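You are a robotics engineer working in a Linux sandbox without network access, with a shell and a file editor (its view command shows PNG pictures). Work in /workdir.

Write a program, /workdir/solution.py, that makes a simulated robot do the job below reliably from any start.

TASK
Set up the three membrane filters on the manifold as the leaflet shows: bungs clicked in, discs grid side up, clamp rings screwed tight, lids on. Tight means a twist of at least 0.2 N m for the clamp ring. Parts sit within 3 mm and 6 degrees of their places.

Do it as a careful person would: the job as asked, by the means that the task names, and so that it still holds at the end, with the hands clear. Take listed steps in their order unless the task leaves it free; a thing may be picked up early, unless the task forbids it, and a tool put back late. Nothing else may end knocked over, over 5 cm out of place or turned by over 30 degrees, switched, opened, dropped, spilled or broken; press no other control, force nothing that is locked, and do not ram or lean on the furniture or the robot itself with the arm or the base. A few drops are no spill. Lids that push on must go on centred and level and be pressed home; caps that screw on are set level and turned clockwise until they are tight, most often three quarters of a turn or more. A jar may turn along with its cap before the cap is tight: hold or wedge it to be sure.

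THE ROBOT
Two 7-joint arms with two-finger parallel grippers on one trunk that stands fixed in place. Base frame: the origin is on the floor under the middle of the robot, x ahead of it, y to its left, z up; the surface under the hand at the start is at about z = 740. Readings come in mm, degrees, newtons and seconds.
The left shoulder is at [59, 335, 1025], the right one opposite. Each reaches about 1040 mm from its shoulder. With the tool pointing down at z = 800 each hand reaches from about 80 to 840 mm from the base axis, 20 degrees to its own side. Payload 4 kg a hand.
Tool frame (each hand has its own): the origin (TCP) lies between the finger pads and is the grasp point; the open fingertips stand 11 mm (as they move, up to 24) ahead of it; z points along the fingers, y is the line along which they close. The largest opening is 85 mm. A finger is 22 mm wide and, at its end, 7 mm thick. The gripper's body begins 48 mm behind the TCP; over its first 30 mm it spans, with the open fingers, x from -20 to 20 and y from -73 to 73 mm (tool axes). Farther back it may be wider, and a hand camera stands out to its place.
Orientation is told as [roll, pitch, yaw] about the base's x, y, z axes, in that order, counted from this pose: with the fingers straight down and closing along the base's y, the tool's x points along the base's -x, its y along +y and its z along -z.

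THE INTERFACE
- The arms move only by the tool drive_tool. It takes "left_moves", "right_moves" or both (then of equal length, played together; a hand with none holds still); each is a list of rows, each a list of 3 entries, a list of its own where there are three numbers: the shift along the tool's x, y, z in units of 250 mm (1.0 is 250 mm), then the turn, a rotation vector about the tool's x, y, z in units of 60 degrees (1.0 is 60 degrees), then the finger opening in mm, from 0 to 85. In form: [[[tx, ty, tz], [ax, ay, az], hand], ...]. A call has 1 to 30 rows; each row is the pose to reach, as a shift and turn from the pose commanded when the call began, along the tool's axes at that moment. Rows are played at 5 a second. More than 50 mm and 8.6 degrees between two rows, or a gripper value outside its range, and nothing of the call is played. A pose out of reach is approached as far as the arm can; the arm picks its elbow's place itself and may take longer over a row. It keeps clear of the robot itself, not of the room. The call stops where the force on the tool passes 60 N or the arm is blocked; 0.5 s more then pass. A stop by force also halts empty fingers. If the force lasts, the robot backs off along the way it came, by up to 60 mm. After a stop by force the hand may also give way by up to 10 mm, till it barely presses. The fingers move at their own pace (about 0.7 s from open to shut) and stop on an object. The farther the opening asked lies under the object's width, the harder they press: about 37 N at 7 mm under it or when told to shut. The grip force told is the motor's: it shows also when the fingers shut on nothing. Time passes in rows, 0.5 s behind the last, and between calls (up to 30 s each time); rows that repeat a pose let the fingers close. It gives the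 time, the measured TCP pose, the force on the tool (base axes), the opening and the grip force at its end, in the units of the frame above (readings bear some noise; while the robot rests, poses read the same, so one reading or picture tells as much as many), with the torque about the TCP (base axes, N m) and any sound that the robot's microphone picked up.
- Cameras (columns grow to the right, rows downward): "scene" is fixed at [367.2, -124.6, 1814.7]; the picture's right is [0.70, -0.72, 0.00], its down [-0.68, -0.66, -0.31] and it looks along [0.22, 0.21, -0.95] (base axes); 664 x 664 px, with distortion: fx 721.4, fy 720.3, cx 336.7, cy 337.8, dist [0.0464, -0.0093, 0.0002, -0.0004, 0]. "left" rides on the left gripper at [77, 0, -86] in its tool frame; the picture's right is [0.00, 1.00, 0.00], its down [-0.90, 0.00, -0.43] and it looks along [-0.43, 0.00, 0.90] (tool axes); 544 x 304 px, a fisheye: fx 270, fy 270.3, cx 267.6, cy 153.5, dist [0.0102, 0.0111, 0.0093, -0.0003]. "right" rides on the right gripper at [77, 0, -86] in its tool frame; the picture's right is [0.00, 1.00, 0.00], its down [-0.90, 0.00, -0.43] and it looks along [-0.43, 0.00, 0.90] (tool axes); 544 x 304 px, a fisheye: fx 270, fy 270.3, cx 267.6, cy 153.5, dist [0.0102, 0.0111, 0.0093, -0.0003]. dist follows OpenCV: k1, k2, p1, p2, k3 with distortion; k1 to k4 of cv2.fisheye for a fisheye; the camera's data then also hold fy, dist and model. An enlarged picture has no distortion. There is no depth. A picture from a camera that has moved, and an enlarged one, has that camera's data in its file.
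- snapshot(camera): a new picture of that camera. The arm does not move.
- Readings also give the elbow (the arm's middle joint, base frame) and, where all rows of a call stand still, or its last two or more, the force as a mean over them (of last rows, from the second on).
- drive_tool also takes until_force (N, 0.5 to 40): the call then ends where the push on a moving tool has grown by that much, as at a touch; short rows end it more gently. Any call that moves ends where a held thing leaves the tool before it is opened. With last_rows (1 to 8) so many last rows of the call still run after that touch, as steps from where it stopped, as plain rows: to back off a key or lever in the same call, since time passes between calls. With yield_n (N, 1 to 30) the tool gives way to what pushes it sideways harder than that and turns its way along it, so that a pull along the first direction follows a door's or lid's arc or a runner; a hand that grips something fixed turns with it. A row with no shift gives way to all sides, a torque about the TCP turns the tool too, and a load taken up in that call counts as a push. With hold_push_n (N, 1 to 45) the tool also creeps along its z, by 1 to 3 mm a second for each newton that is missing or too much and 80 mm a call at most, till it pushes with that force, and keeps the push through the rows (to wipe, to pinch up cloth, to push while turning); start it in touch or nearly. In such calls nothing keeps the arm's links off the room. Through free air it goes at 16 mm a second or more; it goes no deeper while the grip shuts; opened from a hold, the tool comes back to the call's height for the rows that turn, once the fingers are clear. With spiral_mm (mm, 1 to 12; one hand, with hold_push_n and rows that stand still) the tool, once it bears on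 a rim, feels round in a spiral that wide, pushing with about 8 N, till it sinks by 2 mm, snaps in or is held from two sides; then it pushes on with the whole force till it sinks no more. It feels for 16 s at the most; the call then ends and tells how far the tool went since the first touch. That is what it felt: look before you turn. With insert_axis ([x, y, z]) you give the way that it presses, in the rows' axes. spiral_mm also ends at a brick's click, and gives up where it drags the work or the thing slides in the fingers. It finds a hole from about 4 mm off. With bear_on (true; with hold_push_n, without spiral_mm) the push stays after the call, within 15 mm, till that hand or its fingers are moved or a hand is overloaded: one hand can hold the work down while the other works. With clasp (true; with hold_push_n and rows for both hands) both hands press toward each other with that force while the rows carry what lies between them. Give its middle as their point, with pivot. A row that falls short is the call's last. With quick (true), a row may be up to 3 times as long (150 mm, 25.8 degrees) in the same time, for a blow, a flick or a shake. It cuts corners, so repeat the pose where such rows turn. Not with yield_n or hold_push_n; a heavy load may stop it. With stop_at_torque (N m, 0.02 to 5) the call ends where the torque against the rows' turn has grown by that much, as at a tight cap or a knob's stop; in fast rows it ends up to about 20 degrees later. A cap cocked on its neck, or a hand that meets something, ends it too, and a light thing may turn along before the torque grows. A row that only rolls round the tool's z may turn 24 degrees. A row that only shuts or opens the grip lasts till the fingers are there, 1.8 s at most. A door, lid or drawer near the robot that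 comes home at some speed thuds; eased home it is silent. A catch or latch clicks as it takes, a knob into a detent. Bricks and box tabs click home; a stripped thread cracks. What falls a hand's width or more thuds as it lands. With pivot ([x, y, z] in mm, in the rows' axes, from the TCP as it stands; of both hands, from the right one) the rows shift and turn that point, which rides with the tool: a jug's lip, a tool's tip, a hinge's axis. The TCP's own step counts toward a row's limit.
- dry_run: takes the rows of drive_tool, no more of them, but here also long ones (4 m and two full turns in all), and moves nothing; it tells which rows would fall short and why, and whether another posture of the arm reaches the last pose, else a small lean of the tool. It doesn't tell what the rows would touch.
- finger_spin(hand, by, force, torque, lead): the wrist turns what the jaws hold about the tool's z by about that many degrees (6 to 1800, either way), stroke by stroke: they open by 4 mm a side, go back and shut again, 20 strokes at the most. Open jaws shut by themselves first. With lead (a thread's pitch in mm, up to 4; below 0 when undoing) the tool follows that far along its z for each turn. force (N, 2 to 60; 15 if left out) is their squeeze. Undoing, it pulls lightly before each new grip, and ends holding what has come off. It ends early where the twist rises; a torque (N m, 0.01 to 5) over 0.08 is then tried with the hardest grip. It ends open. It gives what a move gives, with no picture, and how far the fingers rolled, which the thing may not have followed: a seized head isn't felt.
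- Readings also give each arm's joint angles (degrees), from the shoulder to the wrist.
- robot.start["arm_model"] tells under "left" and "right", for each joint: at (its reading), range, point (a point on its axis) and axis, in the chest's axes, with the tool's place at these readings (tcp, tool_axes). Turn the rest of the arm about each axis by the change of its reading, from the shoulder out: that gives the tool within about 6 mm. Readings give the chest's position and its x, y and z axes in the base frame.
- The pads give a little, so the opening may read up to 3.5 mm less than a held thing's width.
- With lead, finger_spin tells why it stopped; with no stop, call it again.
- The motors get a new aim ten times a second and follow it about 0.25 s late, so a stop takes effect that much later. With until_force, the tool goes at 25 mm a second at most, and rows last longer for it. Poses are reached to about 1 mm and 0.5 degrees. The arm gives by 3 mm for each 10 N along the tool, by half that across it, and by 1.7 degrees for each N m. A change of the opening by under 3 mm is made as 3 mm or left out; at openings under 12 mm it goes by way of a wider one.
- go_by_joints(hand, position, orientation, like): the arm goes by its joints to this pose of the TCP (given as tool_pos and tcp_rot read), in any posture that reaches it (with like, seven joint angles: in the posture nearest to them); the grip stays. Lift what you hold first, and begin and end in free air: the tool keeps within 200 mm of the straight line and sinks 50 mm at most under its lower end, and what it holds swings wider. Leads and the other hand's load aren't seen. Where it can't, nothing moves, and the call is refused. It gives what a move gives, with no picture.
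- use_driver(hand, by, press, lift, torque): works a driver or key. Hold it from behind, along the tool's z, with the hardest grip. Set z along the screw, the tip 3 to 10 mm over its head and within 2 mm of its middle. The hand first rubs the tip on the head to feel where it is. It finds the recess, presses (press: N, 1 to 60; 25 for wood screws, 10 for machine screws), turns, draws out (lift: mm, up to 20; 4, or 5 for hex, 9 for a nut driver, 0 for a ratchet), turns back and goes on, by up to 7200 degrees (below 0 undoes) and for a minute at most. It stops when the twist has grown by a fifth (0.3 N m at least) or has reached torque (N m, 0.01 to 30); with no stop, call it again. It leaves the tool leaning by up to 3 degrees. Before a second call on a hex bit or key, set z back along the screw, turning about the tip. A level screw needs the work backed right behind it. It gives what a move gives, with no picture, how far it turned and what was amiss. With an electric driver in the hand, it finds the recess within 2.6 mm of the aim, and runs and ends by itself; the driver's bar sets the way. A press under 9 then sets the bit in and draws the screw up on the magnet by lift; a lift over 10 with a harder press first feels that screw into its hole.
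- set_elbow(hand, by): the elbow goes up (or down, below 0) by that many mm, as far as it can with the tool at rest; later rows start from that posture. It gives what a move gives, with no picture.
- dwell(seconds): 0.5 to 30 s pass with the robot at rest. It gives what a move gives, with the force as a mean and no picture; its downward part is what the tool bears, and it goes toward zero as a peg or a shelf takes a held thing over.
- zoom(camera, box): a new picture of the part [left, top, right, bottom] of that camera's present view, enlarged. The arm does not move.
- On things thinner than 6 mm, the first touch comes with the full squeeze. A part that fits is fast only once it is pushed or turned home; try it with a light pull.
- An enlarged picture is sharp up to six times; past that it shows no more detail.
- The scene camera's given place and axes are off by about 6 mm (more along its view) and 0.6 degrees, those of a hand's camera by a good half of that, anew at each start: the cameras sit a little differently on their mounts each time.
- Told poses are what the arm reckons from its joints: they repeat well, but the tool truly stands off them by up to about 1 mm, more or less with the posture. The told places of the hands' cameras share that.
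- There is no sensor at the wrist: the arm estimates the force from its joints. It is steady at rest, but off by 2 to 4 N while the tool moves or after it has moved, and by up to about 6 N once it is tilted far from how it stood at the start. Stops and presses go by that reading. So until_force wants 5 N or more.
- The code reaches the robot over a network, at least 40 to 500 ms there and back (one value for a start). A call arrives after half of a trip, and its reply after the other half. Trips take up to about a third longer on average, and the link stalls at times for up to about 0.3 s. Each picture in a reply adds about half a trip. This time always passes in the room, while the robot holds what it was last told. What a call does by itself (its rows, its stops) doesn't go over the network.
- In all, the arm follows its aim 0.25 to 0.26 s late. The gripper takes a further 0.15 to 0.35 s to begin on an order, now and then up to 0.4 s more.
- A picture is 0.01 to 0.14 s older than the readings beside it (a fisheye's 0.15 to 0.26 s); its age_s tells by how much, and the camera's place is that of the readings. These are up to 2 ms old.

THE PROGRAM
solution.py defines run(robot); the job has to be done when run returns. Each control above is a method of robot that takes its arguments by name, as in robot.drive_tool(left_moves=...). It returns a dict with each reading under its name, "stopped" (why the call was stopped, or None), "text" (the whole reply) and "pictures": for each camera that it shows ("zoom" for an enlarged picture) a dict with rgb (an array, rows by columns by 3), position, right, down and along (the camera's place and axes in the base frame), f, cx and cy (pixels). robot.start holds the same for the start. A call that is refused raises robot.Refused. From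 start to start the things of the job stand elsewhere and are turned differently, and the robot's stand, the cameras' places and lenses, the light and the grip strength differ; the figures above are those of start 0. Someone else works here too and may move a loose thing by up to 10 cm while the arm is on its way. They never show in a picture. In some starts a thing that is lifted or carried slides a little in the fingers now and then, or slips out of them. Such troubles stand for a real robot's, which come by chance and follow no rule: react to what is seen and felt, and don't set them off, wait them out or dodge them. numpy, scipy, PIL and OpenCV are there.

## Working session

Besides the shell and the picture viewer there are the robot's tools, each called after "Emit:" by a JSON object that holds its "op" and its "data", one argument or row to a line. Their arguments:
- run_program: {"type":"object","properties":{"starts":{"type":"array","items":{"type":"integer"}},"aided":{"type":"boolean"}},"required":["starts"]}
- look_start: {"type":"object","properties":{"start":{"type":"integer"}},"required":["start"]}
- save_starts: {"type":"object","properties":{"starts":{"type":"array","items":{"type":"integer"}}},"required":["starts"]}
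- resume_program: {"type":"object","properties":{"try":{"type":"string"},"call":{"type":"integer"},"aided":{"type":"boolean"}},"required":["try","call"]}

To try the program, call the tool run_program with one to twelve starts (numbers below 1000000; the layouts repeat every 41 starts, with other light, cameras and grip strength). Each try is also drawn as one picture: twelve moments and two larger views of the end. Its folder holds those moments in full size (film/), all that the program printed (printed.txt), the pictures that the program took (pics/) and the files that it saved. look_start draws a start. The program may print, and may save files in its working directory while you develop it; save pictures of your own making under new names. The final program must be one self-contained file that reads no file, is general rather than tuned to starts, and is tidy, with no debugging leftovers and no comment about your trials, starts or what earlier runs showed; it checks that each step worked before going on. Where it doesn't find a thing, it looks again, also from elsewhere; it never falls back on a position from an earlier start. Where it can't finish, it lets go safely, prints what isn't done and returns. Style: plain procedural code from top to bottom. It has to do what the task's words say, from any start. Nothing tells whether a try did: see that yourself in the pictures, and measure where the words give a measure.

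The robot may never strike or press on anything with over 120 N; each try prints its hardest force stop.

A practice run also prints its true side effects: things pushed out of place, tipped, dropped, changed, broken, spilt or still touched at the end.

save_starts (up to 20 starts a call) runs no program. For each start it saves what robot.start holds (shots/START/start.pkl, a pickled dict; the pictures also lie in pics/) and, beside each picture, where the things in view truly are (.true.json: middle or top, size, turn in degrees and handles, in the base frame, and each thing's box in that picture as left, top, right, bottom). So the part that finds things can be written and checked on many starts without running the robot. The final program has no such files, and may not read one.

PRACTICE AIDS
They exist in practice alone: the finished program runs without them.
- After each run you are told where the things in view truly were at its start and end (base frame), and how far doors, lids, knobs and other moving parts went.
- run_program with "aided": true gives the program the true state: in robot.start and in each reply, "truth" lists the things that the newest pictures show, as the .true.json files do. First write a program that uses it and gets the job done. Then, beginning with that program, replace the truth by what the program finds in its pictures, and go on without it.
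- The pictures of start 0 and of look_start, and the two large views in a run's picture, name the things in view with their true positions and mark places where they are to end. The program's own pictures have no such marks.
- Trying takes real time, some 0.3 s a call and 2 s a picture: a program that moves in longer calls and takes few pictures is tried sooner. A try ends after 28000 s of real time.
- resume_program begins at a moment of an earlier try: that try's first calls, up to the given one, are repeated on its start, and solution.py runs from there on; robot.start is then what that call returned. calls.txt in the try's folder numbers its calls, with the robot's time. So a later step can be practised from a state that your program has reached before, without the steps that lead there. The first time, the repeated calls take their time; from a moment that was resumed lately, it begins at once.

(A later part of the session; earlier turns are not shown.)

```bash
cd /workdir; cat src/a_base.py src/b_motion.py
```

```text
"""Sets up three membrane filters on a vacuum manifold.

The hand cameras survey the table and calibrate themselves on a clamp ring. Every part is a solid
of revolution, so one edge model serves to find it on the table, to measure how it sits in the
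fingers and to check it on the manifold. Lengths are in mm, angles in degrees, forces in N.
"""
from itertools import product

import cv2
import numpy as np
from scipy.optimize import least_squares
from scipy.spatial.transform import Rotation

HANDS = ("left", "right")
AHEAD, LEFT, UP = np.eye(3)
FINGERS_DOWN = np.diag([-1.0, 1.0, -1.0])
TABLE = 740.0
REST = {"left": (330, 300, 1110), "right": (340, -430, 1120)}

# The parts in the leaflet's order, and the height of each one's underside once it is in place.
ORDER = ("socket", "bung", "holder", "disc", "funnel", "ring", "lid")
SEAT = dict(zip(ORDER, TABLE + np.array([48, 54, 56, 110, 114, 110, 171])))
SOCKET_PITCH = 95.0
DISC_BAR = 15.0

# Each part as tubes (inner radius, outer radius, from height, to height) and rims (radius, height).
TUBES = {
    "socket": [(14.15, 17.45, 4, 18.8), (15.4, 17.45, 18.8, 20)],
    "bung": [(4.75, 13.8, 0.7, 14.6), (4.75, 17.5, 14.6, 24.8), (6.2, 17.5, 24.8, 26)],
    "holder": [(0, 4.5, 0, 24), (0, 20, 24, 45), (0, 24.95, 45, 54), (19.45, 24.95, 54, 57), (20.4, 24.95, 57, 58)],
    "disc": [(0, 18.95, 1, 6)],
    "funnel": [(19.65, 24.45, 0.5, 5), (19.65, 21.95, 5, 64)],
    "ring": [(25.4, 29.5, 1, 18), (22.6, 29.5, 18, 20)],
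    "lid": [(0, 18.5, 0, 7), (0, 23, 7, 10), (0, 22, 10, 11), (0, 7, 11, 25.5), (0, 5.5, 25.5, 27)],
}
RIMS = {
    "socket": [(17.45, 20), (15.4, 20), (14.15, 18.8)],
    "bung": [(17.5, 26), (6.2, 26), (4.75, 24.8), (17.5, 14.6), (13.8, 0.7), (4.75, 0.7)],
    "holder": [(24.95, 58), (20.4, 58), (19.45, 57), (24.95, 45), (20, 24), (4.5, 0)],
    "disc": [(18.2, 6), (18.95, 6), (18.95, 1)],
    "funnel": [(21.95, 64), (19.65, 64), (24.45, 0.5)],
    "ring": [(29.5, 20), (22.6, 20), (29.5, 1), (25.4, 1)],
    "lid": [(23, 10), (22, 11), (23, 7), (5.5, 27), (7, 25.5), (18.5, 0)],
}
HEIGHT = {kind: tubes[-1][3] for kind, tubes in TUBES.items()}
RADIUS = {kind: max(tube[1] for tube in tubes) for kind, tubes in TUBES.items()}

# How far above level a part's axis points in the ways it can lie when it is not upright.
FALLEN = {"bung": (-90, 0, 15), "holder": (13,), "disc": (), "funnel": (-90, -2), "ring": (-90, 0), "lid": (-90, -46)}

# Grips from a part's top and from its underside: width, opening to ask, height of the fingertips.
GRIP = {
    "bung": ((34, 30, 16.5), (27, 23, 11)),
    "holder": ((49.6, 46, 43), (39.6, 36, 37)),
    "disc": ((38, 35.5, 0.4), (38, 35.5, 5.2)),
    "funnel": ((43.5, 39.5, 40), (48.5, 45, 10)),
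    "ring": ((58.4, 54, 10.5), (58.4, 54, 9)),
    "lid": ((14, 12, 12.5), (37, 34, 6)),
}

now = {}      # the newest readings
arms = {}     # each arm's joint model and rest posture
aim = {}      # the pose last commanded of each hand
asked = {}    # the finger opening last asked of each hand
held = {}     # for a hand that carries a part: the part, in the tool's frame
lens = {}     # each hand camera as told, in the tool's frame
mount = {}    # each hand camera's error: shift and turn in its own axes
world = {}    # loose parts, stacks on the manifold, boxes to keep clear of, and what has happened


# ---------------------------------------------------------------- geometry and kinematics

def unit(v):
    return v / (np.linalg.norm(v, axis=-1, keepdims=True) + 1e-12)


def angle(a, b):
    return float(np.degrees(np.arccos(np.clip(a @ b, -1, 1))))


def apart(a, b):
    """Distance as seen from above."""
    return float(np.hypot(a[0] - b[0], a[1] - b[1]))


def turn(axis, degrees):
    return Rotation.from_rotvec(np.multiply.outer(np.radians(degrees), axis)).as_matrix()


def towards(a, b):
    """The smallest turn that takes direction a to direction b."""
    return turn(unit(np.cross(a, b)), angle(a, b))


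def frame(axis):
    """Axes whose z is this axis and whose y is level."""
    side = LEFT if abs(axis[2]) > 0.99 else np.cross(UP, axis)
    front = unit(np.cross(side, axis))
    return np.column_stack([front, np.cross(axis, front), axis])


def attitude(yaw, lean):
    """Tool axes with the fingers down, leaning about the line along which they close."""
    return turn(UP, yaw) @ FINGERS_DOWN @ turn(LEFT, lean)


def grid(xs, ys, zs=(0,)):
    return np.stack(np.meshgrid(xs, ys, zs, indexing="ij"), -1).reshape(-1, 3).astype(float)


def make_part(kind, base, axis=UP):
    """A part by the middle of its underside and the direction to its top."""
    return {"kind": kind, "base": np.array(base, float), "axis": np.array(axis, float)}


def moved(part, place, spin):
    return make_part(part["kind"], place + spin @ part["base"], spin @ part["axis"])


def relative(part, place, spin):
    return make_part(part["kind"], (part["base"] - place) @ spin, part["axis"] @ spin)


def middle(part):
    return part["base"] + part["axis"] * HEIGHT[part["kind"]] / 2


def seated(kind, stack):
    return make_part(kind, stack["place"] + SEAT[kind] * UP)


def skin(part):
    """Points on the part's outer edges."""
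    a = np.radians(np.arange(0, 360, 45))
    rings = [np.c_[r * np.cos(a), r * np.sin(a), 0 * a + z] for _, r, *ends in TUBES[part["kind"]] for z in ends]
    return part["base"] + np.vstack(rings + [np.zeros(3)]) @ frame(part["axis"]).T


def pose(hand):
    spin = Rotation.from_euler("xyz", now[hand + "_tcp_rot"], degrees=True)
    return np.array(now[hand + "_tool_pos"], float), spin.as_matrix() @ FINGERS_DOWN


def joints(hand):
    return np.array(now[hand + "_joint angles"], float)


def other(hand):
    return HANDS[1 - HANDS.index(hand)]


def forward(hand, q):
    """Tool places, tool axes, joint points and joint axes for rows of joint angles."""
    arm = arms[hand]
    spin, shift = np.tile(np.eye(3), (len(q), 1, 1)), np.zeros((len(q), 3))
    points, axes = [], []
    for point, axis, change in zip(arm["point"], arm["axis"], (q - arm["at"]).T):
        points.append(spin @ point + shift)
        axes.append(spin @ axis)
        spin = spin @ turn(axis, change)
        shift = points[-1] - spin @ point
    return spin @ arm["tcp"] + shift, spin @ arm["axes"], np.stack(points, 1), np.stack(axes, 1)


def inverse(hand, places, spins, near=None):
    """Elbow-up joint angles for tool poses, and the degrees left to the nearest limit."""
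    arm = arms[hand]
    shoulder, elbow, wrist = arm["point"][[1, 3, 5]]
    upper, fore = np.linalg.norm(elbow - shoulder), np.linalg.norm(wrist - elbow)
    goal = places - np.linalg.norm(arm["tcp"] - wrist) * spins[..., 2]
    span = goal - [*arm["point"][0, :2], shoulder[2]]
    reach = np.clip(np.linalg.norm(span, axis=1), 200, upper + fore - 2)
    q = np.zeros((len(goal), 7))
    q[:, 0] = np.arctan2(span[:, 1], span[:, 0]) * arm["axis"][0, 2]
    q[:, 1] = np.arccos(unit(span)[:, 2]) - np.arccos((reach**2 + upper**2 - fore**2) / (2 * upper * reach))
    q[:, 3] = np.arccos((reach**2 - upper**2 - fore**2) / (2 * upper * fore))
    q = np.degrees(q)
    if near is not None:
        q[:, 2] = near[..., 2]
    for _ in range(7):
        _, _, points, axes = forward(hand, q)
        lever = np.cross(axes[:, [0, 1, 3]], points[:, [5]] - points[:, [0, 1, 3]])
        step = np.linalg.solve(lever @ lever.transpose(0, 2, 1) + 4 * np.eye(3),
                               lever @ (goal - points[:, 5])[:, :, None])
        q[:, [0, 1, 3]] += np.clip(np.degrees(step[:, :, 0]), -25, 25)
    _, straight, points, axes = forward(hand, q)
    basis = np.stack([np.cross(axes[:, 5], axes[:, 4]), axes[:, 5], axes[:, 4]], 2)
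    m = basis.transpose(0, 2, 1) @ spins @ straight.transpose(0, 2, 1) @ basis
    q[:, 4] = np.degrees(np.arctan2(m[:, 1, 2], m[:, 0, 2]))
    q[:, 5] = np.degrees(np.arccos(np.clip(m[:, 2, 2], -1, 1)))
    q[:, 6] = np.degrees(np.arctan2(m[:, 2, 1], -m[:, 2, 0]))
    mirror = (q * [1, 1, 1, 1, 1, -1, 1] + [180, 180, 180, 180, 360, 180, 360]) % 360 - 180
    if near is None:
        swap = np.abs(q[:, 4]) > 100
    else:
        swap = np.abs(mirror - near)[:, 4:6].sum(1) < np.abs(q - near)[:, 4:6].sum(1)
    q = np.where(swap[:, None], mirror, q)
    slack = np.minimum(q - arm["range"][:, 0], arm["range"][:, 1] - q).min(1)
    slack = np.minimum(slack, np.minimum(q[:, 3] - 18, np.abs(q[:, 5]) - 8))
    slack[np.linalg.norm(goal - points[:, 5], axis=1) > 1] = -99
    return q, slack


def read_robot(start):
    now.update(start)
    world.update(parts=[], phantoms=[], dropped=set(), stacks=[], surveys=0, snaps=0)
    world.update(manifold=[], room=[], clutter=[], bumps=[])
    held.clear()
    origin, chest = np.array(start["chest position"]), np.array(start["chest axes"])
    for hand in HANDS:
        model, picture = start["arm_model"][hand], start["pictures"][hand]
        arms[hand] = {
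            "at": np.array(model["at"]),
            "range": np.array(model["range"]),
            "point": origin + np.array(model["point"]) @ chest,
            "axis": unit(np.array(model["axis"]) @ chest),
            "tcp": origin + np.array(model["tcp"]) @ chest,
            "axes": Rotation.from_matrix((np.array(model["tool_axes"]) @ chest).T).as_matrix(),
        }
        arms[hand]["rest"] = inverse(hand, np.array([REST[hand]]), attitude(180, 0))[0][0]
        place, spin = aim[hand] = pose(hand)
        lens[hand] = {**picture, "position": (picture["position"] - place) @ spin}
        lens[hand].update({name: picture[name] @ spin for name in ("right", "down", "along")})
        mount[hand] = np.zeros(6)
        asked[hand] = 85.0


# ---------------------------------------------------------------- clearance and motion

TOUCHED = "changed by as much as was asked"


def fingertip(opening):
    """How far the fingertips stand ahead of the TCP."""
    return np.sqrt(57.15**2 - (opening / 2 - 5.5)**2) - 32.6


def hull(opening):
    """The gripper with its camera as balls (x, y, z, radius) in the tool's frame."""
    gap, tip = opening / 2, fingertip(opening)
    balls = [(0, 0, -88, 30), (0, 0, -115, 38), (0, 0, -150, 44), (0, 0, -190, 44), (0, 0, -230, 44),
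             (0, 0, -270, 46), (83, 0, -94, 22), (83, 0, -110, 22), (55, 0, -120, 16), (58, 0, -155, 20),
             (-39, 0, -95, 19), (-39, 0, -112, 19)]
    finger = ((3.5, 3.5, 3.5), (4.5, 12, 4), (6, 22, 5), (9, 33, 6), (17, 43, 7), (24, 51, 7))
    for s in (-1, 1):
        balls += [(55, 30 * s, -155, 21), (0, 28 * s, -85, 22), (0, 60 * s, -84, 10),
                  (0, s * (gap / 2 + 42), tip / 2 - 68, 9)]
        for x in (-1, 1):
            balls += [(7.5 * x, s * (gap + y), tip - z, r) for y, z, r in finger]
            balls += [(13 * x, s * (gap + 7.5), tip - 44.5, 6.5), (13 * x, s * (gap / 2 + 10), tip / 2 - 61, 6.5)]
    return np.array(balls, float)


def bulk(hand, q, opening, load=None):
    """Centres and radii of balls that cover the arm and its load, for rows of joint angles."""
    places, spins, points, _ = forward(hand, q)
    balls = hull(opening)
    if load:
        balls = np.vstack([balls, np.insert(skin(load), 3, 2.0, axis=1)])
    share = np.linspace(0, 1, 6)[:, None]
    centres = [places[:, None] + balls[:, :3] @ spins.transpose(0, 2, 1),
               points[:, [5]] * (1 - share) + points[:, [3]] * share,
               points[:, [3]] * (1 - share[1:3]) + points[:, [1]] * share[1:3]]
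    return np.concatenate(centres, 1), np.r_[balls[:, 3], 56, 46, 46, 46, 50, 64, 52, 50]


def posts(skip):
    """Upright cylinders (place, radius, top) round all that stands about, except at skip."""
    found = [(arms[hand]["point"][0], 55, arms[hand]["point"][1, 2] + 60) for hand in HANDS]
    for part in world["parts"]:
        points = skin(part)
        radius = np.linalg.norm((points - middle(part))[:, :2], axis=1).max()
        found.append((middle(part), radius, points[:, 2].max()))
    for stack in world["stacks"]:
        found += [(stack["place"], RADIUS[kind], SEAT[kind] + HEIGHT[kind]) for kind in stack["has"]]
    return [post for post in found if skip is None or apart(post[0], skip) > 15]


def room_gaps(hand, q, opening, load=None, skip=None):
    """Distances to the table, which fingertips may come nearer, and to each post and box, for rows of joint angles."""
    centres, radii = bulk(hand, q, opening, load)
    gaps = [centres[..., 2] - TABLE + 14 * (radii < 5)]
    for place, radius, top in posts(skip):
        side, over = np.linalg.norm(centres[..., :2] - place[:2], axis=2) - radius, centres[..., 2] - top
        gaps.append(np.where((side > 0) & (over > 0), np.hypot(side, over), np.maximum(side, over)))
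    for centre, axes, half in world["manifold"] + world["room"] + world["clutter"] + world["bumps"]:
        out = np.abs((centres - centre) @ axes) - half
        gaps.append(np.linalg.norm(np.maximum(out, 0), axis=2) + np.minimum(out.max(2), 0))
    return (np.array(gaps) - radii).min(2).T


def arm_gap(hand, q, opening, their_q, their_opening):
    """Distance to the other arm, which has one posture for all rows or one for each."""
    mine, radii = bulk(hand, q, opening)
    theirs, sizes = bulk(other(hand), np.atleast_2d(their_q), their_opening)
    square = (mine**2).sum(2)[:, :, None] + (theirs**2).sum(2)[:, None] - 2 * mine @ theirs.transpose(0, 2, 1)
    return (np.sqrt(np.abs(square)) - radii[:, None] - sizes).min((1, 2))


def crowding(gap):
    return np.where(gap > -6, np.maximum(16 - gap, 0)**2 / 16 + 5 * np.maximum(3 - gap, 0), np.inf)


def rate(hand, stations, spins, opening, load=None, skip=None):
    """Postures at the first station, and a cost, for candidates that each pass all stations in one attitude."""
    first, cost = inverse(hand, stations[0], spins)[0], np.zeros(len(spins))
    for places in stations:
        load = load if places is stations[0] else None
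        q, slack = inverse(hand, places, spins, first)
        fine = np.isfinite(cost) & (slack > 3) & (np.abs(q - first).max(1) < 50)
        cost[~fine] = np.inf
        if fine.any():
            gap = np.minimum(room_gaps(hand, q[fine], opening, load, skip).min(1),
                             arm_gap(hand, q[fine], opening, arms[other(hand)]["rest"], 85) - 25)
            cost[fine] = np.maximum(cost[fine], crowding(gap) + np.maximum(22 - slack[fine], 0) / 4)
    return first, cost + np.abs(first[:, 6]) / 120 + np.abs(first[:, 4]) / 60


def follow(robot, hand, poses, **options):
    """Plays tool poses as rows and keeps track of the commanded pose; gives the reason if the call was stopped."""
    here, facing = aim[hand]
    rows = [[((place - here) @ facing / 250).tolist(),
             (Rotation.from_matrix(facing.T @ spin).as_rotvec(degrees=True) / 60).tolist(), float(asked[hand])]
            for place, spin in poses]
    now.update(robot.drive_tool(**{hand + "_moves": rows}, **options))
    world["snaps"] += "snap" in now["text"].partition("heard:")[2].partition("\n")[0]
    place, spin = aim[hand] = poses[-1]
    if TOUCHED in (now["stopped"] or ""):
        way = unit(place - here)
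        aim[hand] = here + way * ((pose(hand)[0] - here) @ way), spin
    elif now["stopped"] or "out of reach" in now["text"]:
        aim[hand] = pose(hand)
    return now["stopped"]


def glide(robot, hand, place=None, spin=None, step=40.0, **options):
    """Moves in a straight line; gives the reason if the move was stopped."""
    here, facing = aim[hand]
    shift = np.zeros(3) if place is None else place - here
    swing = np.zeros(3) if spin is None else Rotation.from_matrix(spin @ facing.T).as_rotvec(degrees=True)
    count = int(min(max(np.linalg.norm(shift) / step, np.linalg.norm(swing) / 8), 28)) + 1
    shares = np.arange(1, count + 1) / count
    return follow(robot, hand, [(here + s * shift, turn(swing, s) @ facing) for s in shares], **options)


def move_by(robot, hand, shift, step=40.0):
    return glide(robot, hand, aim[hand][0] + shift, step=step)


def settle(robot, hand, place, spin):
    """Moves to a pose in free air; gives whether the readings agree with it."""
    for _ in range(3):
        if glide(robot, hand, place, spin, step=25):
            return False
        reached, turned = pose(hand)
        off = np.abs(reached - place) > 1.3
        askew = Rotation.from_matrix(spin.T @ turned).magnitude() > np.radians(2)
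        if not (off.any() or askew):
            return True
        aim[hand] = np.where(off, reached, place), turned if askew else spin
    return False


def feel_along(robot, hand, goal, way, stages, force):
    """Nears the goal along a line, stage by stage, until something firm is in the way; gives how far it still is."""
    touches = [np.inf]
    for left in stages:
        while glide(robot, hand, goal - left * way, step=5, until_force=force):
            touches.append((goal - pose(hand)[0]) @ way)
            if TOUCHED not in now["stopped"] or touches[-2] - touches[-1] < 1 or len(touches) > 3:
                return touches[-1]
    return (goal - pose(hand)[0]) @ way


def set_fingers(robot, hand, opening):
    if opening != asked[hand]:
        asked[hand] = opening
        glide(robot, hand)


def swing_to(robot, hand, q, halvings=4):
    """Goes to a posture by the joints, in legs short enough to be nearly straight; gives whether it got there."""
    path = np.linspace(joints(hand), q, 5)
    places, spins, _, _ = forward(hand, path)
    if not halvings or np.linalg.norm(places - np.linspace(places[0], places[-1], 5), axis=1).max() < 35:
        angles = Rotation.from_matrix(spins[-1] @ FINGERS_DOWN).as_euler("xyz", degrees=True)
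        try:
            now.update(robot.go_by_joints(hand=hand, position=places[-1].tolist(), orientation=angles.tolist(),
                                          like=q.tolist()))
        except robot.Refused:
            pass
        else:
            arrived = not now["stopped"] and np.linalg.norm(pose(hand)[0] - places[-1]) < 4
            aim[hand] = (places[-1], spins[-1]) if arrived else pose(hand)
            return arrived
    return halvings > 0 and all(swing_to(robot, hand, leg, halvings - 1) for leg in path[[2, 4]])


def free_space(hand, path):
    """For each posture, the room above where a loose part could be, to each thing and to the other arm."""
    gaps = room_gaps(hand, path, asked[hand], held.get(hand))
    gaps[:, 0] -= 66
    return np.c_[gaps, arm_gap(hand, path, asked[hand], joints(other(hand)), asked[other(hand)]) - 15]


def path_is_clear(hand, first, last, margin):
    """Whether the way by the joints keeps this margin from each thing, or gains it away from its ends."""
    path = np.linspace(first, last, int(np.abs(last - first).max() / 4) + 6)
    gaps, places = free_space(hand, path), forward(hand, path)[0]
    near_ends = [gaps[i] + np.linalg.norm(places - places[i], axis=1)[:, None] * margin / 180 - 2.5 for i in (0, -1)]
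    return (gaps >= np.minimum(margin, np.minimum(*near_ends))).all()


def raised(hand, q):
    """The posture and those straight above it that are no more cramped, each with its lift; low ones are left out."""
    lifts = np.array([0, 35, 70, 110, 160, 230])
    places, spins, _, _ = forward(hand, q[None])
    postures, slack = inverse(hand, places + lifts[:, None] * UP, spins[0], q)
    postures[0], slack[0] = q, 1
    gaps = free_space(hand, postures)
    fine = np.cumprod((slack > 0) & (gaps > np.minimum(gaps[0] - 2, 8)).all(1)) > 0
    high = fine & (gaps[:, 0] >= min(gaps[fine, 0].max(), 0))
    return list(zip(lifts[high], postures[high]))


def find_route(hand, q, margin):
    """How far to rise, the postures to pass and how far to sink on the way to a posture, or None."""
    here = joints(hand)
    starts, ends = raised(hand, here), raised(hand, q)
    for (up, first), (down, last) in sorted(product(starts, ends), key=lambda pair: pair[0][0] + pair[1][0]):
        if path_is_clear(hand, first, last, margin):
            return up, [last], down

    def length(*postures):
        return np.linalg.norm(np.diff([here, *postures, q], axis=0) * [1, 1, 1, 1, 0.4, 0.6, 0.2], axis=1).sum()

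    scatter = np.random.default_rng(0).normal(size=(80, 7)) * [25, 20, 0, 20, 15, 20, 20]
    vias = np.vstack([centre + scatter for centre in (arms[hand]["rest"], starts[-1][1], ends[-1][1], (here + q) / 2)])
    vias = np.clip(vias, *(arms[hand]["range"] + [12, -12]).T)
    vias = sorted(vias[free_space(hand, vias).min(1) > margin], key=length)[:60]
    (up, first), (down, last) = starts[-1], ends[-1]
    outward = [via for via in vias if path_is_clear(hand, first, via, margin)]
    inward = [via for via in vias if path_is_clear(hand, via, last, margin)]
    for a, b in sorted(product(outward, inward), key=lambda pair: length(*pair))[:100]:
        if path_is_clear(hand, a, b, margin):
            return up, [a, last] if a is b else [a, b, last], down
    return None


def travel(robot, hand, q):
    """Takes the arm to a posture, as low and as directly as is safe; gives whether it got there."""
    route = find_route(hand, q, 30) or find_route(hand, q, 12)
    if not route:
        return False
    up, postures, down = route
    if up and move_by(robot, hand, up * UP):
        return False
    if not all(swing_to(robot, hand, posture) for posture in postures):
        return False
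    return not (down and move_by(robot, hand, -down * UP))


def park(robot, hand):
    return np.abs(joints(hand) - arms[hand]["rest"]).max() < 5 or travel(robot, hand, arms[hand]["rest"])


def park_both(robot, first):
    for hand in (first, other(first), first):
        park(robot, hand)
```

```bash
cd /workdir; cat src/c_vision.py src/d_survey.py
```

```text
# ---------------------------------------------------------------- cameras and edge models

def camera(view):
    """The camera's place and axes, corrected for the error of its mount."""
    told = Rotation.from_matrix(np.array([view["right"], view["down"], view["along"]]).T).as_matrix()
    error = mount[view["hand"]]
    return view["position"] + told @ error[:3], told @ turn(error[3:], 1)


def project(view, points):
    eye, axes = camera(view)
    c = (points - eye) @ axes
    if view.get("model") == "fisheye":
        off = np.hypot(c[..., 0], c[..., 1]) + 1e-9
        theta = np.arctan2(off, c[..., 2])
        scale = theta * np.polyval([*view["dist"][::-1], 1], theta**2) / off
    else:
        scale = 1 / np.maximum(c[..., 2], 1)
    return c[..., :2] * scale[..., None] * [view["f"], view.get("fy", view["f"])] + [view["cx"], view["cy"]]


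def finger_blocks(opening):
    """Boxes in the tool's frame that hide things from the hand's camera."""
    gap, tip = opening / 2, fingertip(opening)
    blocks = [((-11.5, gap + 1, tip - 40), (11.5, gap + 11, tip + 0.5)), ((-20, gap, -70), (20, gap + 32, tip - 36))]
    return blocks + [((a[0], -b[1], a[2]), (b[0], -a[1], b[2])) for a, b in blocks]


def look(robot, hand, part=None, margin=0.0):
    """A picture from the hand's camera: all of it, or enlarged round a part."""
    place, spin = pose(hand)
    extras = {"hand": hand, "tool": (place, spin), "blocks": finger_blocks(now[hand + "_opening"])}
    if part:
        view = {**lens[hand], **extras, "position": place + spin @ lens[hand]["position"]}
        view.update({name: spin @ lens[hand][name] for name in ("right", "down", "along")})
        pixels = project(view, skin(part))
        half = np.ptp(pixels, axis=0).max() / 2 + margin * view["f"] / np.linalg.norm(middle(part) - view["position"])
        size = np.array(view["rgb"].shape[1::-1])
        half = min(half, size[1] / 2)
        centre = np.clip((pixels.min(0) + pixels.max(0)) / 2, half, size - half)
        box = [int(edge) for edge in (*(centre - half), *(centre + half))]
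        return {**robot.zoom(camera=hand, box=box)["pictures"]["zoom"], **extras}
    if hand in held:
        extras["blocks"].append((skin(held[hand]).min(0), skin(held[hand]).max(0)))
    return {**robot.snapshot(camera=hand)["pictures"][hand], **extras}


def in_sight(view, points, margin=0.0):
    pixels, border = project(view, points), 4 + 2.5 * margin
    seen = ((pixels > border) & (pixels < np.array(view["rgb"].shape[1::-1]) - 1 - border)).all(1)
    seen &= points[:, 2] > view.get("hidden_below", 0)
    place, spin = view["tool"]
    start = (points - place) @ spin
    way = (camera(view)[0] - place) @ spin - start + 1e-6
    for low, high in view["blocks"]:
        a, b = (np.subtract(low, margin) - start) / way, (np.add(high, margin) - start) / way
        seen &= np.maximum(np.minimum(a, b).max(1), 0) > np.minimum(np.maximum(a, b).min(1), 1)
    return seen


def outline(part, eye, spacing):
    """Points and tangents of those edges of the part that it doesn't hide from the eye itself."""
    kind, axis = part["kind"], part["axis"]
    side = unit(np.cross(axis, eye - part["base"] + 1e-3))
    axes = np.array([np.cross(side, axis), side, axis])
    eye = axes @ (eye - part["base"])
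    points, tangents = [], []
    for radius, z in RIMS[kind]:
        a = np.linspace(0, 2 * np.pi, int(2 * np.pi * radius / spacing) + 1, endpoint=False)
        points.append(np.c_[radius * np.cos(a), radius * np.sin(a), 0 * a + z])
        tangents.append(np.c_[-np.sin(a), np.cos(a), 0 * a])
    for _, radius, low, high in TUBES[kind]:
        if eye[0] > 2 * radius:
            a, pitch = np.arccos(radius / eye[0]), spacing * np.linalg.norm(eye) / eye[0]
            for z in np.arange(low + pitch / 2, high - 1, pitch):
                points.append([(radius * np.cos(a), s * radius * np.sin(a), z) for s in (-1, 1)])
                tangents.append([UP, UP])
    points, tangents = np.vstack(points), np.vstack(tangents)
    way = eye - points + 1e-6
    nearest = -(points[:, :2] * way[:, :2]).sum(1) / (way[:, :2]**2).sum(1)
    seen = np.ones(len(points), bool)
    for inner, outer, low, high in TUBES[kind]:
        ends = np.clip(np.sort((np.array([low + 0.1, high - 0.1]) - points[:, 2:]) / way[:, 2:], 1), 0, 1)
        along = np.c_[ends, np.clip(nearest, ends[:, 0], ends[:, 1])]
        off = np.linalg.norm(points[:, None, :2] + along[..., None] * way[:, None, :2], axis=2)
        seen &= (ends[:, 0] == ends[:, 1]) | (off.min(1) > outer - 0.15) | (off.max(1) < inner + 0.15)
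    return part["base"] + points[seen] @ axes, tangents[seen] @ axes


def trace(view, part, spacing, unhidden=True):
    """The outline's points, their pixels and their normals in the picture."""
    points, tangents = outline(part, camera(view)[0], spacing)
    if "squash" in view:
        closing = view["tool"][1][:, 1]
        points = points - view["squash"] * np.outer((points - middle(part)) @ closing, closing)
    if unhidden:
        seen = in_sight(view, points)
        points, tangents = points[seen], tangents[seen]
    pixels = project(view, points)
    return points, pixels, unit(project(view, points + 0.1 * tangents) - pixels)[:, ::-1] * [1, -1]


def sample(image, pixels):
    pixels = pixels.astype(np.float32)
    return cv2.remap(image, pixels[..., 0], pixels[..., 1], cv2.INTER_LINEAR)


def edge_field(view, blur):
    """The direction of each pixel's edge as a doubled angle, near unit length on clear edges."""
    if ("field", blur) not in view:
        image = cv2.GaussianBlur(np.log(view["rgb"].astype(np.float32) + 20), (0, 0), blur)
        gx, gy = cv2.Sobel(image, -1, 1, 0), cv2.Sobel(image, -1, 0, 1)
        xx, yy, xy = (gx * gx).sum(2), (gy * gy).sum(2), (gx * gy).sum(2)
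        total = xx + yy + 3 * np.median(xx + yy) + (0.25 / blur)**2
        view["field", blur] = np.dstack([(xx - yy) / total, 2 * xy / total])
    return view["field", blur]


def match(view, part, shifts, blur, spacing, unhidden=True):
    """How well the outline lies on the picture's edges (1 at best) for each small shift of the part."""
    points, pixels, normals = trace(view, part, spacing, unhidden)
    if len(points) < 12:
        return np.zeros(len(shifts))
    slides = project(view, points.mean(0) + shifts) - project(view, points.mean(0))
    field = sample(edge_field(view, blur), pixels + slides[:, None])
    doubled = np.c_[normals[:, 0]**2 - normals[:, 1]**2, 2 * normals[:, 0] * normals[:, 1]]
    return field.reshape(len(shifts), -1) @ doubled.ravel() / len(points)


def edge_offsets(view, pixels, normals, reach):
    """Pixels from each point to the likeliest edge along its normal, and how clear that edge is."""
    if "smooth" not in view:
        view["smooth"] = cv2.GaussianBlur(view["rgb"].astype(np.float32), (0, 0), 0.9)
    steps = np.arange(-reach - 2, reach + 2.1, 0.5)
    line = pixels[:, None] + steps[:, None] * normals[:, None]
    beside = (normals[:, ::-1] * [1, -1])[:, None]
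    colour = sum(sample(view["smooth"], line + k * beside) for k in (-1.5, 0, 1.5)) / 3
    slope = np.linalg.norm(colour[:, 4:] - colour[:, :-4], axis=2) / (np.sqrt(colour[:, 2:-2].mean(2)) + 2)
    steps, inner = steps[3:-3], slope[:, 1:-1]
    merit = ((inner >= slope[:, :-2]) & (inner > slope[:, 2:])) * np.sqrt(inner) * np.exp(-(steps / reach)**2)
    best, rows = merit.argmax(1), np.arange(len(pixels))
    a, b, c = (slope[rows, best + k] for k in range(3))
    offsets = steps[best] + np.clip(0.25 * (a - c) / (a - 2 * b + c - 1e-6), -0.5, 0.5)
    return offsets, (merit.max(1) > 0) * b**2 / (b**2 + 0.5)


def fit(view, part, tilt, rise):
    """Pulls the outline onto the edges, within about tilt and rise; gives the part and the share that fits."""
    kind, axis = part["kind"], part["axis"]
    across = frame(axis).T[:2]
    prior = np.diag(np.array([5, 5, rise, np.radians(tilt), np.radians(tilt)])**-2)
    top, total, share = part["base"] + axis * HEIGHT[kind], np.zeros(5), 0.0
    for reach in (5, 4, 3, 3, 2.5, 2.5):
        points, pixels, normals = trace(view, make_part(kind, top - axis * HEIGHT[kind], axis), 1.2)
        if len(points) < 30:
            return part, 0.0
        misses, clear = edge_offsets(view, pixels, normals, reach)
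        moves = [*np.eye(3), *(np.cross(a, points - top) for a in across)]
        rows = np.stack([((project(view, points + m / 1e3) - pixels) * normals).sum(1) * 1e3 for m in moves], 1)
        step = np.zeros(5)
        for width in reach / np.array([1.5, 2, 3, 3]):
            weighted = rows.T * clear / (1 + ((misses - rows @ step) / width)**2)**2 / 8
            step = np.linalg.solve(weighted @ rows + prior, weighted @ misses - prior @ total)
        total, top = total + step, top + step[:3]
        axis = Rotation.from_rotvec(step[3:] @ across).apply(axis)
        share = float(np.mean(clear * (np.abs(misses - rows @ step) < 1.2)))
    return make_part(kind, top - axis * HEIGHT[kind], axis), share


def locate(view, part, span, tilt, hinges=(), level=False):
    """Finds the part within span of where it should be (with level, at its height), tilted about any hinge."""
    kind, centre = part["kind"], middle(part)
    axes = [part["axis"]] + [turn(hinge, a) @ part["axis"] for hinge in hinges
                             for a in np.arange(-tilt, tilt + 1, 6) if a]
    guesses = [make_part(kind, centre - axis * HEIGHT[kind] / 2, axis) for axis in axes]
    across = np.eye(3) if level else frame(unit(centre - camera(view)[0])).T
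    for reach, step, deep, blur in ((span, 1.0, 4, 3.0), (1.6, 0.32, 1.5, 1.3)):
        line = np.arange(-reach, reach + 0.01, step)
        layers = 0 if level else reach // deep
        shifts, depths = grid(line, line) @ across, np.arange(-layers, layers + 1) * deep
        tried = []
        for guess in guesses:
            for depth in depths:
                placed = moved(guess, depth * across[2], np.eye(3))
                scores = match(view, placed, shifts, blur, 2.5)
                tried.append((scores.max(), moved(placed, shifts[scores.argmax()], np.eye(3))))
        guesses = [guess for _, guess in sorted(tried, key=lambda entry: -entry[0])[:4]]
    fits = [fit(view, guess, tilt, 0.35 if level else 5.0) for guess in guesses]
    found, share = max(fits, key=lambda entry: entry[1])
    return {**found, "share": share} if share > 0.33 else None


def has_its_colour(views, part):
    """Whether the part's patch in the pictures has its kind's colour, or is as light or dark as it should be."""
    tones = []
    for view in views:
        pixels = trace(view, part, 4, False)[1]
        inside, around = np.zeros((2, *view["rgb"].shape[:2]), np.uint8)
        for mask, scale, value in ((inside, 0.92, 1), (around, 1.6, 1), (around, 1.2, 0)):
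            corners = np.round(pixels.mean(0) + (pixels - pixels.mean(0)) * scale).astype(np.int32)
            cv2.fillConvexPoly(mask, cv2.convexHull(corners), value)
        own, ground = view["rgb"][inside > 0] + 1.0, view["rgb"][around > 0] + 1.0
        if min(len(own), len(ground)) > 20:
            tint = np.clip(3 * np.median(ground / ground.sum(1, keepdims=True), 0), 0.88, 1.12)
            r, g, b = (own / tint / (own / tint).sum(1, keepdims=True)).T
            tones.append([np.mean((r - g > 0.15) & (g - b < 0.1)), np.mean(b - r > 0.15),
                          np.mean((r - b > 0.1) & (g - b > 0.06)), np.median(own) / np.median(ground)])
    if not tones:
        return False
    red, blue, amber, light = np.median(tones, 0)
    plain = max(red, blue, amber) < 0.3
    return {"bung": red > 0.45, "ring": blue > 0.3, "funnel": amber > 0.12, "lid": plain and light < 0.8,
            "holder": plain and light > 0.95, "disc": plain and light > 0.95}[part["kind"]]


def shows_grid(view, disc):
    """Whether the face of the disc that is turned to the camera has lines on it."""
    line = np.arange(-11, 11, 0.2)
    face = middle(disc) + (grid(line, line) + 3 * UP * np.sign(disc["axis"][2])) @ frame(disc["axis"]).T
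    light = sample(view["rgb"].astype(np.float32).mean(2), project(view, face).reshape(len(line), -1, 2))
    return np.mean(light < 0.85 * cv2.dilate(cv2.blur(light, (3, 3)), np.ones((9, 9)))) > 0.1


# ---------------------------------------------------------------- survey of the table

XS, YS = np.arange(190.0, 930, 3), np.arange(-350.0, 640, 3)


def good_sight(view, points, margin=5):
    return in_sight(view, points, margin) & (unit(camera(view)[0] - points)[:, 2] > 0.66)


def score_map(views, model):
    """How well the model matches with its middle over each point of the table."""
    total, count = np.zeros((2, len(XS), len(YS)))
    shifts = grid(XS, YS) - middle(model) * [1, 1, 0]
    for view in views:
        seen = good_sight(view, middle(model) + shifts).reshape(total.shape)
        scores = np.zeros(total.shape, np.float32)
        for i in range(0, len(XS), 24):
            for j in range(0, len(YS), 24):
                tile = np.s_[i:i + 24, j:j + 24]
                here = shifts.reshape(*total.shape, 3)[tile][seen[tile]]
                if len(here):
                    placed = moved(model, here.mean(0), np.eye(3))
                    scores[tile][seen[tile]] = match(view, placed, here - here.mean(0), 1.0, 5, False)
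        total += 0.7 * seen * cv2.dilate(scores, np.ones((3, 3))) + 0.3 * scores
        count += seen
    return total / (count + 0.3)


def resting(kind, rise, heading=0.0, floor=TABLE):
    """A part at rest with its axis this far above level."""
    axis = turn(UP, heading) @ turn(LEFT, -rise) @ AHEAD
    return make_part(kind, UP * (floor - skin(make_part(kind, np.zeros(3), axis))[:, 2].min()), axis)


def candidates(views, model):
    """Parts like the model, each with its score as a share of what such a part usually scores."""
    usual = {"bung": 0.76, "holder": 0.56, "disc": 0.78, "funnel": 0.55, "ring": 0.8, "lid": 0.72}[model["kind"]]
    scores = score_map(views, model) / usual
    tops = np.argwhere((scores == cv2.dilate(scores, np.ones((9, 9)))) & (scores > 0.6))
    found = []
    for i, j in sorted(tops, key=lambda at: -scores[tuple(at)])[:40]:
        part = moved(model, np.array([XS[i], YS[j], 0]) - middle(model) * [1, 1, 0], np.eye(3))
        if has_its_colour([view for view in views if good_sight(view, middle(part)[None])[0]], part):
            doubts = sum(p["kind"] == part["kind"] and apart(middle(p), middle(part)) < 12 for p in world["phantoms"])
            found.append({**part, "score": scores[i, j] - 0.12 * (doubts + (abs(part["axis"][2]) < 0.99))})
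    return found


def missing(kind, parts):
    """How many more of this kind there must be, besides these and those in the hands or in place."""
    needed = sum(kind not in stack["has"] for stack in world["stacks"])
    return needed - sum(part["kind"] == kind for part in [*parts, *held.values()])


def choose_parts(found):
    """The best candidates that don't overlap, as many of each kind as are still needed."""
    parts = []
    for part in sorted(found, key=lambda p: -p["score"] - 0.3 * (p["kind"] in ("bung", "funnel", "ring"))):
        taken = [(middle(p), 0.8 * (RADIUS[p["kind"]] + RADIUS[part["kind"]])) for p in parts]
        taken += [(stack["place"], 28) for stack in world["stacks"]]
        if missing(part["kind"], parts) > 0 and all(apart(middle(part), at) > room for at, room in taken):
            parts.append(part)
    return parts


def find_parts(views):
    """Looks for the parts as they usually stand, and then in the ways that missing ones may have fallen."""
    kinds = [kind for kind in ORDER[1:] if missing(kind, [])]
    models = [resting(kind, 90, floor=TABLE + {"holder": 2, "disc": DISC_BAR}.get(kind, 0)) for kind in kinds]
    models += [resting("holder", -90)] * ("holder" in kinds)
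    found = [part for model in models for part in candidates(views, model)]
    for kind in kinds:
        sure = 0.85 if kind in world["dropped"] else 0.65
        if missing(kind, [p for p in choose_parts(found) if p["score"] > sure]):
            models = [resting(kind, 90)] * (kind == "disc")
            models += [resting(kind, rise, heading) for rise in FALLEN[kind]
                       for heading in (range(0, 360, 20) if rise > -90 else (0,))]
            found += [part for model in models for part in candidates(views, model)]
    world["parts"] = choose_parts(found)


def find_manifold(views):
    """Finds the three stacks in their row by their top parts; gives whether it did."""
    stacks = world["stacks"] or [{"has": ["socket"], "fast": True} for _ in range(3)]
    tops = [{"disc": "holder", "ring": "funnel"}.get(stack["has"][-1], stack["has"][-1]) for stack in stacks]
    maps = {kind: score_map(views, make_part(kind, SEAT[kind] * UP)).astype(np.float32) for kind in set(tops)}
    best, centre, axes = 0.28, None, None
    for yaw in np.arange(-45, 45, 1.0):
        dx, dy, _ = turn(UP, yaw) @ LEFT * SOCKET_PITCH / 3
        trio = np.array([cv2.warpAffine(maps[kind], np.float32([[1, 0, s * dy], [0, 1, s * dx]]), (len(YS), len(XS)))
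                         for kind, s in zip(tops, (-1, 0, 1))])
        merit = (trio.min(0) + trio.mean(0)) / 2
        i, j = np.unravel_index(merit.argmax(), merit.shape)
        if merit[i, j] > best:
            best, centre, axes = merit[i, j], np.array([XS[i], YS[j], 0]), turn(UP, yaw)
    if centre is None:
        return False
    for stack, s in zip(stacks, (1, 0, -1)):
        stack["place"] = centre + s * SOCKET_PITCH * axes[:, 1]
    feet = [(centre + s * 135 * axes[:, 1] + (TABLE + 22) * UP, axes, (46, 9, 22)) for s in (-1, 1)]
    world.update(stacks=stacks, manifold=[(centre + (TABLE + 25) * UP, axes, (16, 170, 25)), *feet])
    return True


def step_map(views, spots, across):
    """How much lighter it gets across each of a grid of points on the table."""
    steps = []
    for view in views:
        light = cv2.GaussianBlur(np.log(view["rgb"].astype(np.float32).mean(2) + 20), (0, 0), 0.8)
        step = sample(light, project(view, spots + 2.5 * across)) - sample(light, project(view, spots - 2.5 * across))
        seen = good_sight(view, spots.reshape(-1, 3), 2).reshape(step.shape)
        steps.append((np.tanh(step / 0.25) * seen, seen))
    total, count = np.sum(steps, 0)
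    return total / np.maximum(count, 1)


def find_room(views):
    """Boxes round the wall on the left, the leaflet and whatever stands to the right of the parts."""
    centre = world["stacks"][1]["place"]
    places = np.array([middle(part) for part in world["parts"]] + [centre])
    front, leftmost, rightmost = places[:, 0].min(), places[:, 1].max(), places[:, 1].min()

    xs, ys = np.arange(front, front + 420, 6), np.arange(leftmost + 15, leftmost + 300, 1.5)
    steps = np.abs(step_map(views, grid(xs, ys, [TABLE]).reshape(len(xs), -1, 3), LEFT).mean(0))
    wall = ys[steps.argmax()] if steps.max() > 0.15 else leftmost + 30

    xs, ys, best = np.arange(40, 240, 2), np.arange(-360, 360, 6), (-1, None, None)
    for yaw in np.arange(-9, 9.1, 1.5):
        spots = (grid(xs, ys, [TABLE]) @ turn(UP, yaw).T + centre).reshape(len(xs), -1, 3)
        steps = cv2.blur(step_map(views, spots, AHEAD), (70, 1), borderType=cv2.BORDER_CONSTANT)
        at = np.unravel_index(steps.argmax(), steps.shape)
        best = max(best, (steps[at], spots[at], turn(UP, yaw) @ turn(LEFT, 28)), key=lambda entry: entry[0])
    _, foot, slope = best
    edge = min(rightmost - 45, foot[1] - 260)
    world["room"] = [(np.array([500, wall + 200, 1000]), np.eye(3), (2000, 200, 2000)),
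                     (np.array([foot[0] + 400, 0, 1000]), np.eye(3), (200, 2000, 2000)),
                     (foot + slope @ [100, 0, 150], slope, (100, 215, 200))]
    world["clutter"] = [(np.array([front + 450, edge - 400, TABLE]), np.eye(3), (500, 400, 80)),
                        (np.array([foot[0], edge - 430, TABLE]) + slope @ [90, 0, 150], slope, (100, 400, 200))]


def photograph_table(robot, attempt):
    """Pictures of the whole table from the left hand, taken from other places at each attempt."""
    dx, dy, dz = ((0, 0, 0), (-35, -90, 15), (25, -45, 50))[attempt % 3]
    views, ys = [], [320, 110, -100]
    park(robot, "right")
    if "left" not in held:
        set_fingers(robot, "left", 85)
    for x, lean in ((400, 0), (450, 22), (600, 32)):
        for y in ys:
            q, slack = inverse("left", np.array([[x + dx, y + dy, TABLE + 300 + dz]]), attitude(180, lean))
            if slack[0] > 0 and travel(robot, "left", q[0]):
                views.append(look(robot, "left"))
        ys.reverse()
    return views


def survey(robot):
    """Finds the manifold and the loose parts anew; where a part has rolled to, nothing else stands."""
    world["surveys"] += 1
    views = photograph_table(robot, world["surveys"])
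    find_manifold(views)
    find_parts(views)
    centre, _, half = world["clutter"][0]
    edge = min([centre[1] + half[1]] + [skin(part)[:, 1].min() - 25 for part in world["parts"]])
    world["clutter"] = [(place + (edge - centre[1] - half[1]) * LEFT, *rest) for place, *rest in world["clutter"]]


def calibrate(robot, hand):
    """Finds the error of the hand camera's mount from near and far views of one part."""
    handy = np.array(REST[hand]) * [1.3, 0.25, 1]
    marks = [part for part in world["parts"] if part["axis"][2] > 0.99 and part["kind"] in ("ring", "bung", "lid")]
    marks.sort(key=lambda part: apart(part["base"], handy) + 150 * (part["kind"] != "ring"))
    park(robot, other(hand))
    set_fingers(robot, hand, 85)
    for mark in marks[:4]:
        sightings = []
        for yaw, lean, aside, distance in ((180, 25, 0, 390), (180, 28, 0, 165), (115, 5, 45, 170), (115, 10, -110, 350),
                                           (180, 0, 0, 160), (245, 5, -45, 170), (245, 10, 110, 350)):
            changes = grid((0, -20, 20), (0, 12, 24), (0, 40))
            spins = attitude(yaw + changes[:, 0], lean + changes[:, 1])
            sight = lens[hand]["position"] + aside * lens[hand]["right"] - 0.1 * distance * lens[hand]["down"]
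            sight = sight + (distance + changes[:, 2:]) * lens[hand]["along"]
            q, cost = rate(hand, [middle(mark) - (spins @ sight[:, :, None])[..., 0]], spins, 85)
            cost += np.abs(changes).sum(1) / 20
            if cost.min() < 9 and travel(robot, hand, q[cost.argmin()]):
                glide(robot, hand)
                view = look(robot, hand, mark, 18)
                seen = locate(view, mark, 16, 1)
                if not seen:
                    break
                eye, axes = camera(view)
                sightings.append((view, (seen["base"] + HEIGHT[seen["kind"]] * seen["axis"] - eye) @ axes))
        if len(sightings) >= 5 and solve_mount(hand, mark, sightings):
            return True
    return False


def solve_mount(hand, mark, sightings):
    """Fits the mount's error to where the top of the mark was seen; gives whether all sightings agree."""
    def misses(unknown):
        mount[hand], found = unknown[:6], []
        for view, seen in sightings:
            eye, axes = camera(view)
            miss = (np.array([*unknown[6:], TABLE + HEIGHT[mark["kind"]]]) - eye) @ axes - seen
            trust = (150 / np.linalg.norm(seen))**2 * 0.6
            found.append((miss - (1 - trust) * (miss @ unit(seen)) * unit(seen)) / 0.3)
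        return np.r_[np.ravel(found), unknown[:6] / [2.5, 2.5, 5, 0.3, 0.3, 0.3]]

    result = least_squares(misses, np.r_[np.zeros(6), mark["base"][:2]], loss="soft_l1")
    agree = np.abs(misses(result.x)[:-6]).max() < 6
    mount[hand] = result.x[:6] * agree
    return agree


def survey_room(robot):
    """Finds the manifold, the loose parts and the surroundings."""
    for attempt in range(3):
        views = photograph_table(robot, attempt)
        if find_manifold(views):
            find_parts(views)
            find_room(views)
            return True
    return False


def get_bearings(robot):
    """Surveys roughly, calibrates both cameras and surveys again."""
    for hand in HANDS:
        glide(robot, hand, (pose(hand)[0] + np.array(REST[hand])) / 2)
    uncalibrated = HANDS[::-1]
    for _ in range(3):
        if survey_room(robot):
            uncalibrated = [hand for hand in uncalibrated if not calibrate(robot, hand)]
        if not uncalibrated:
            return survey_room(robot)
    return False
```

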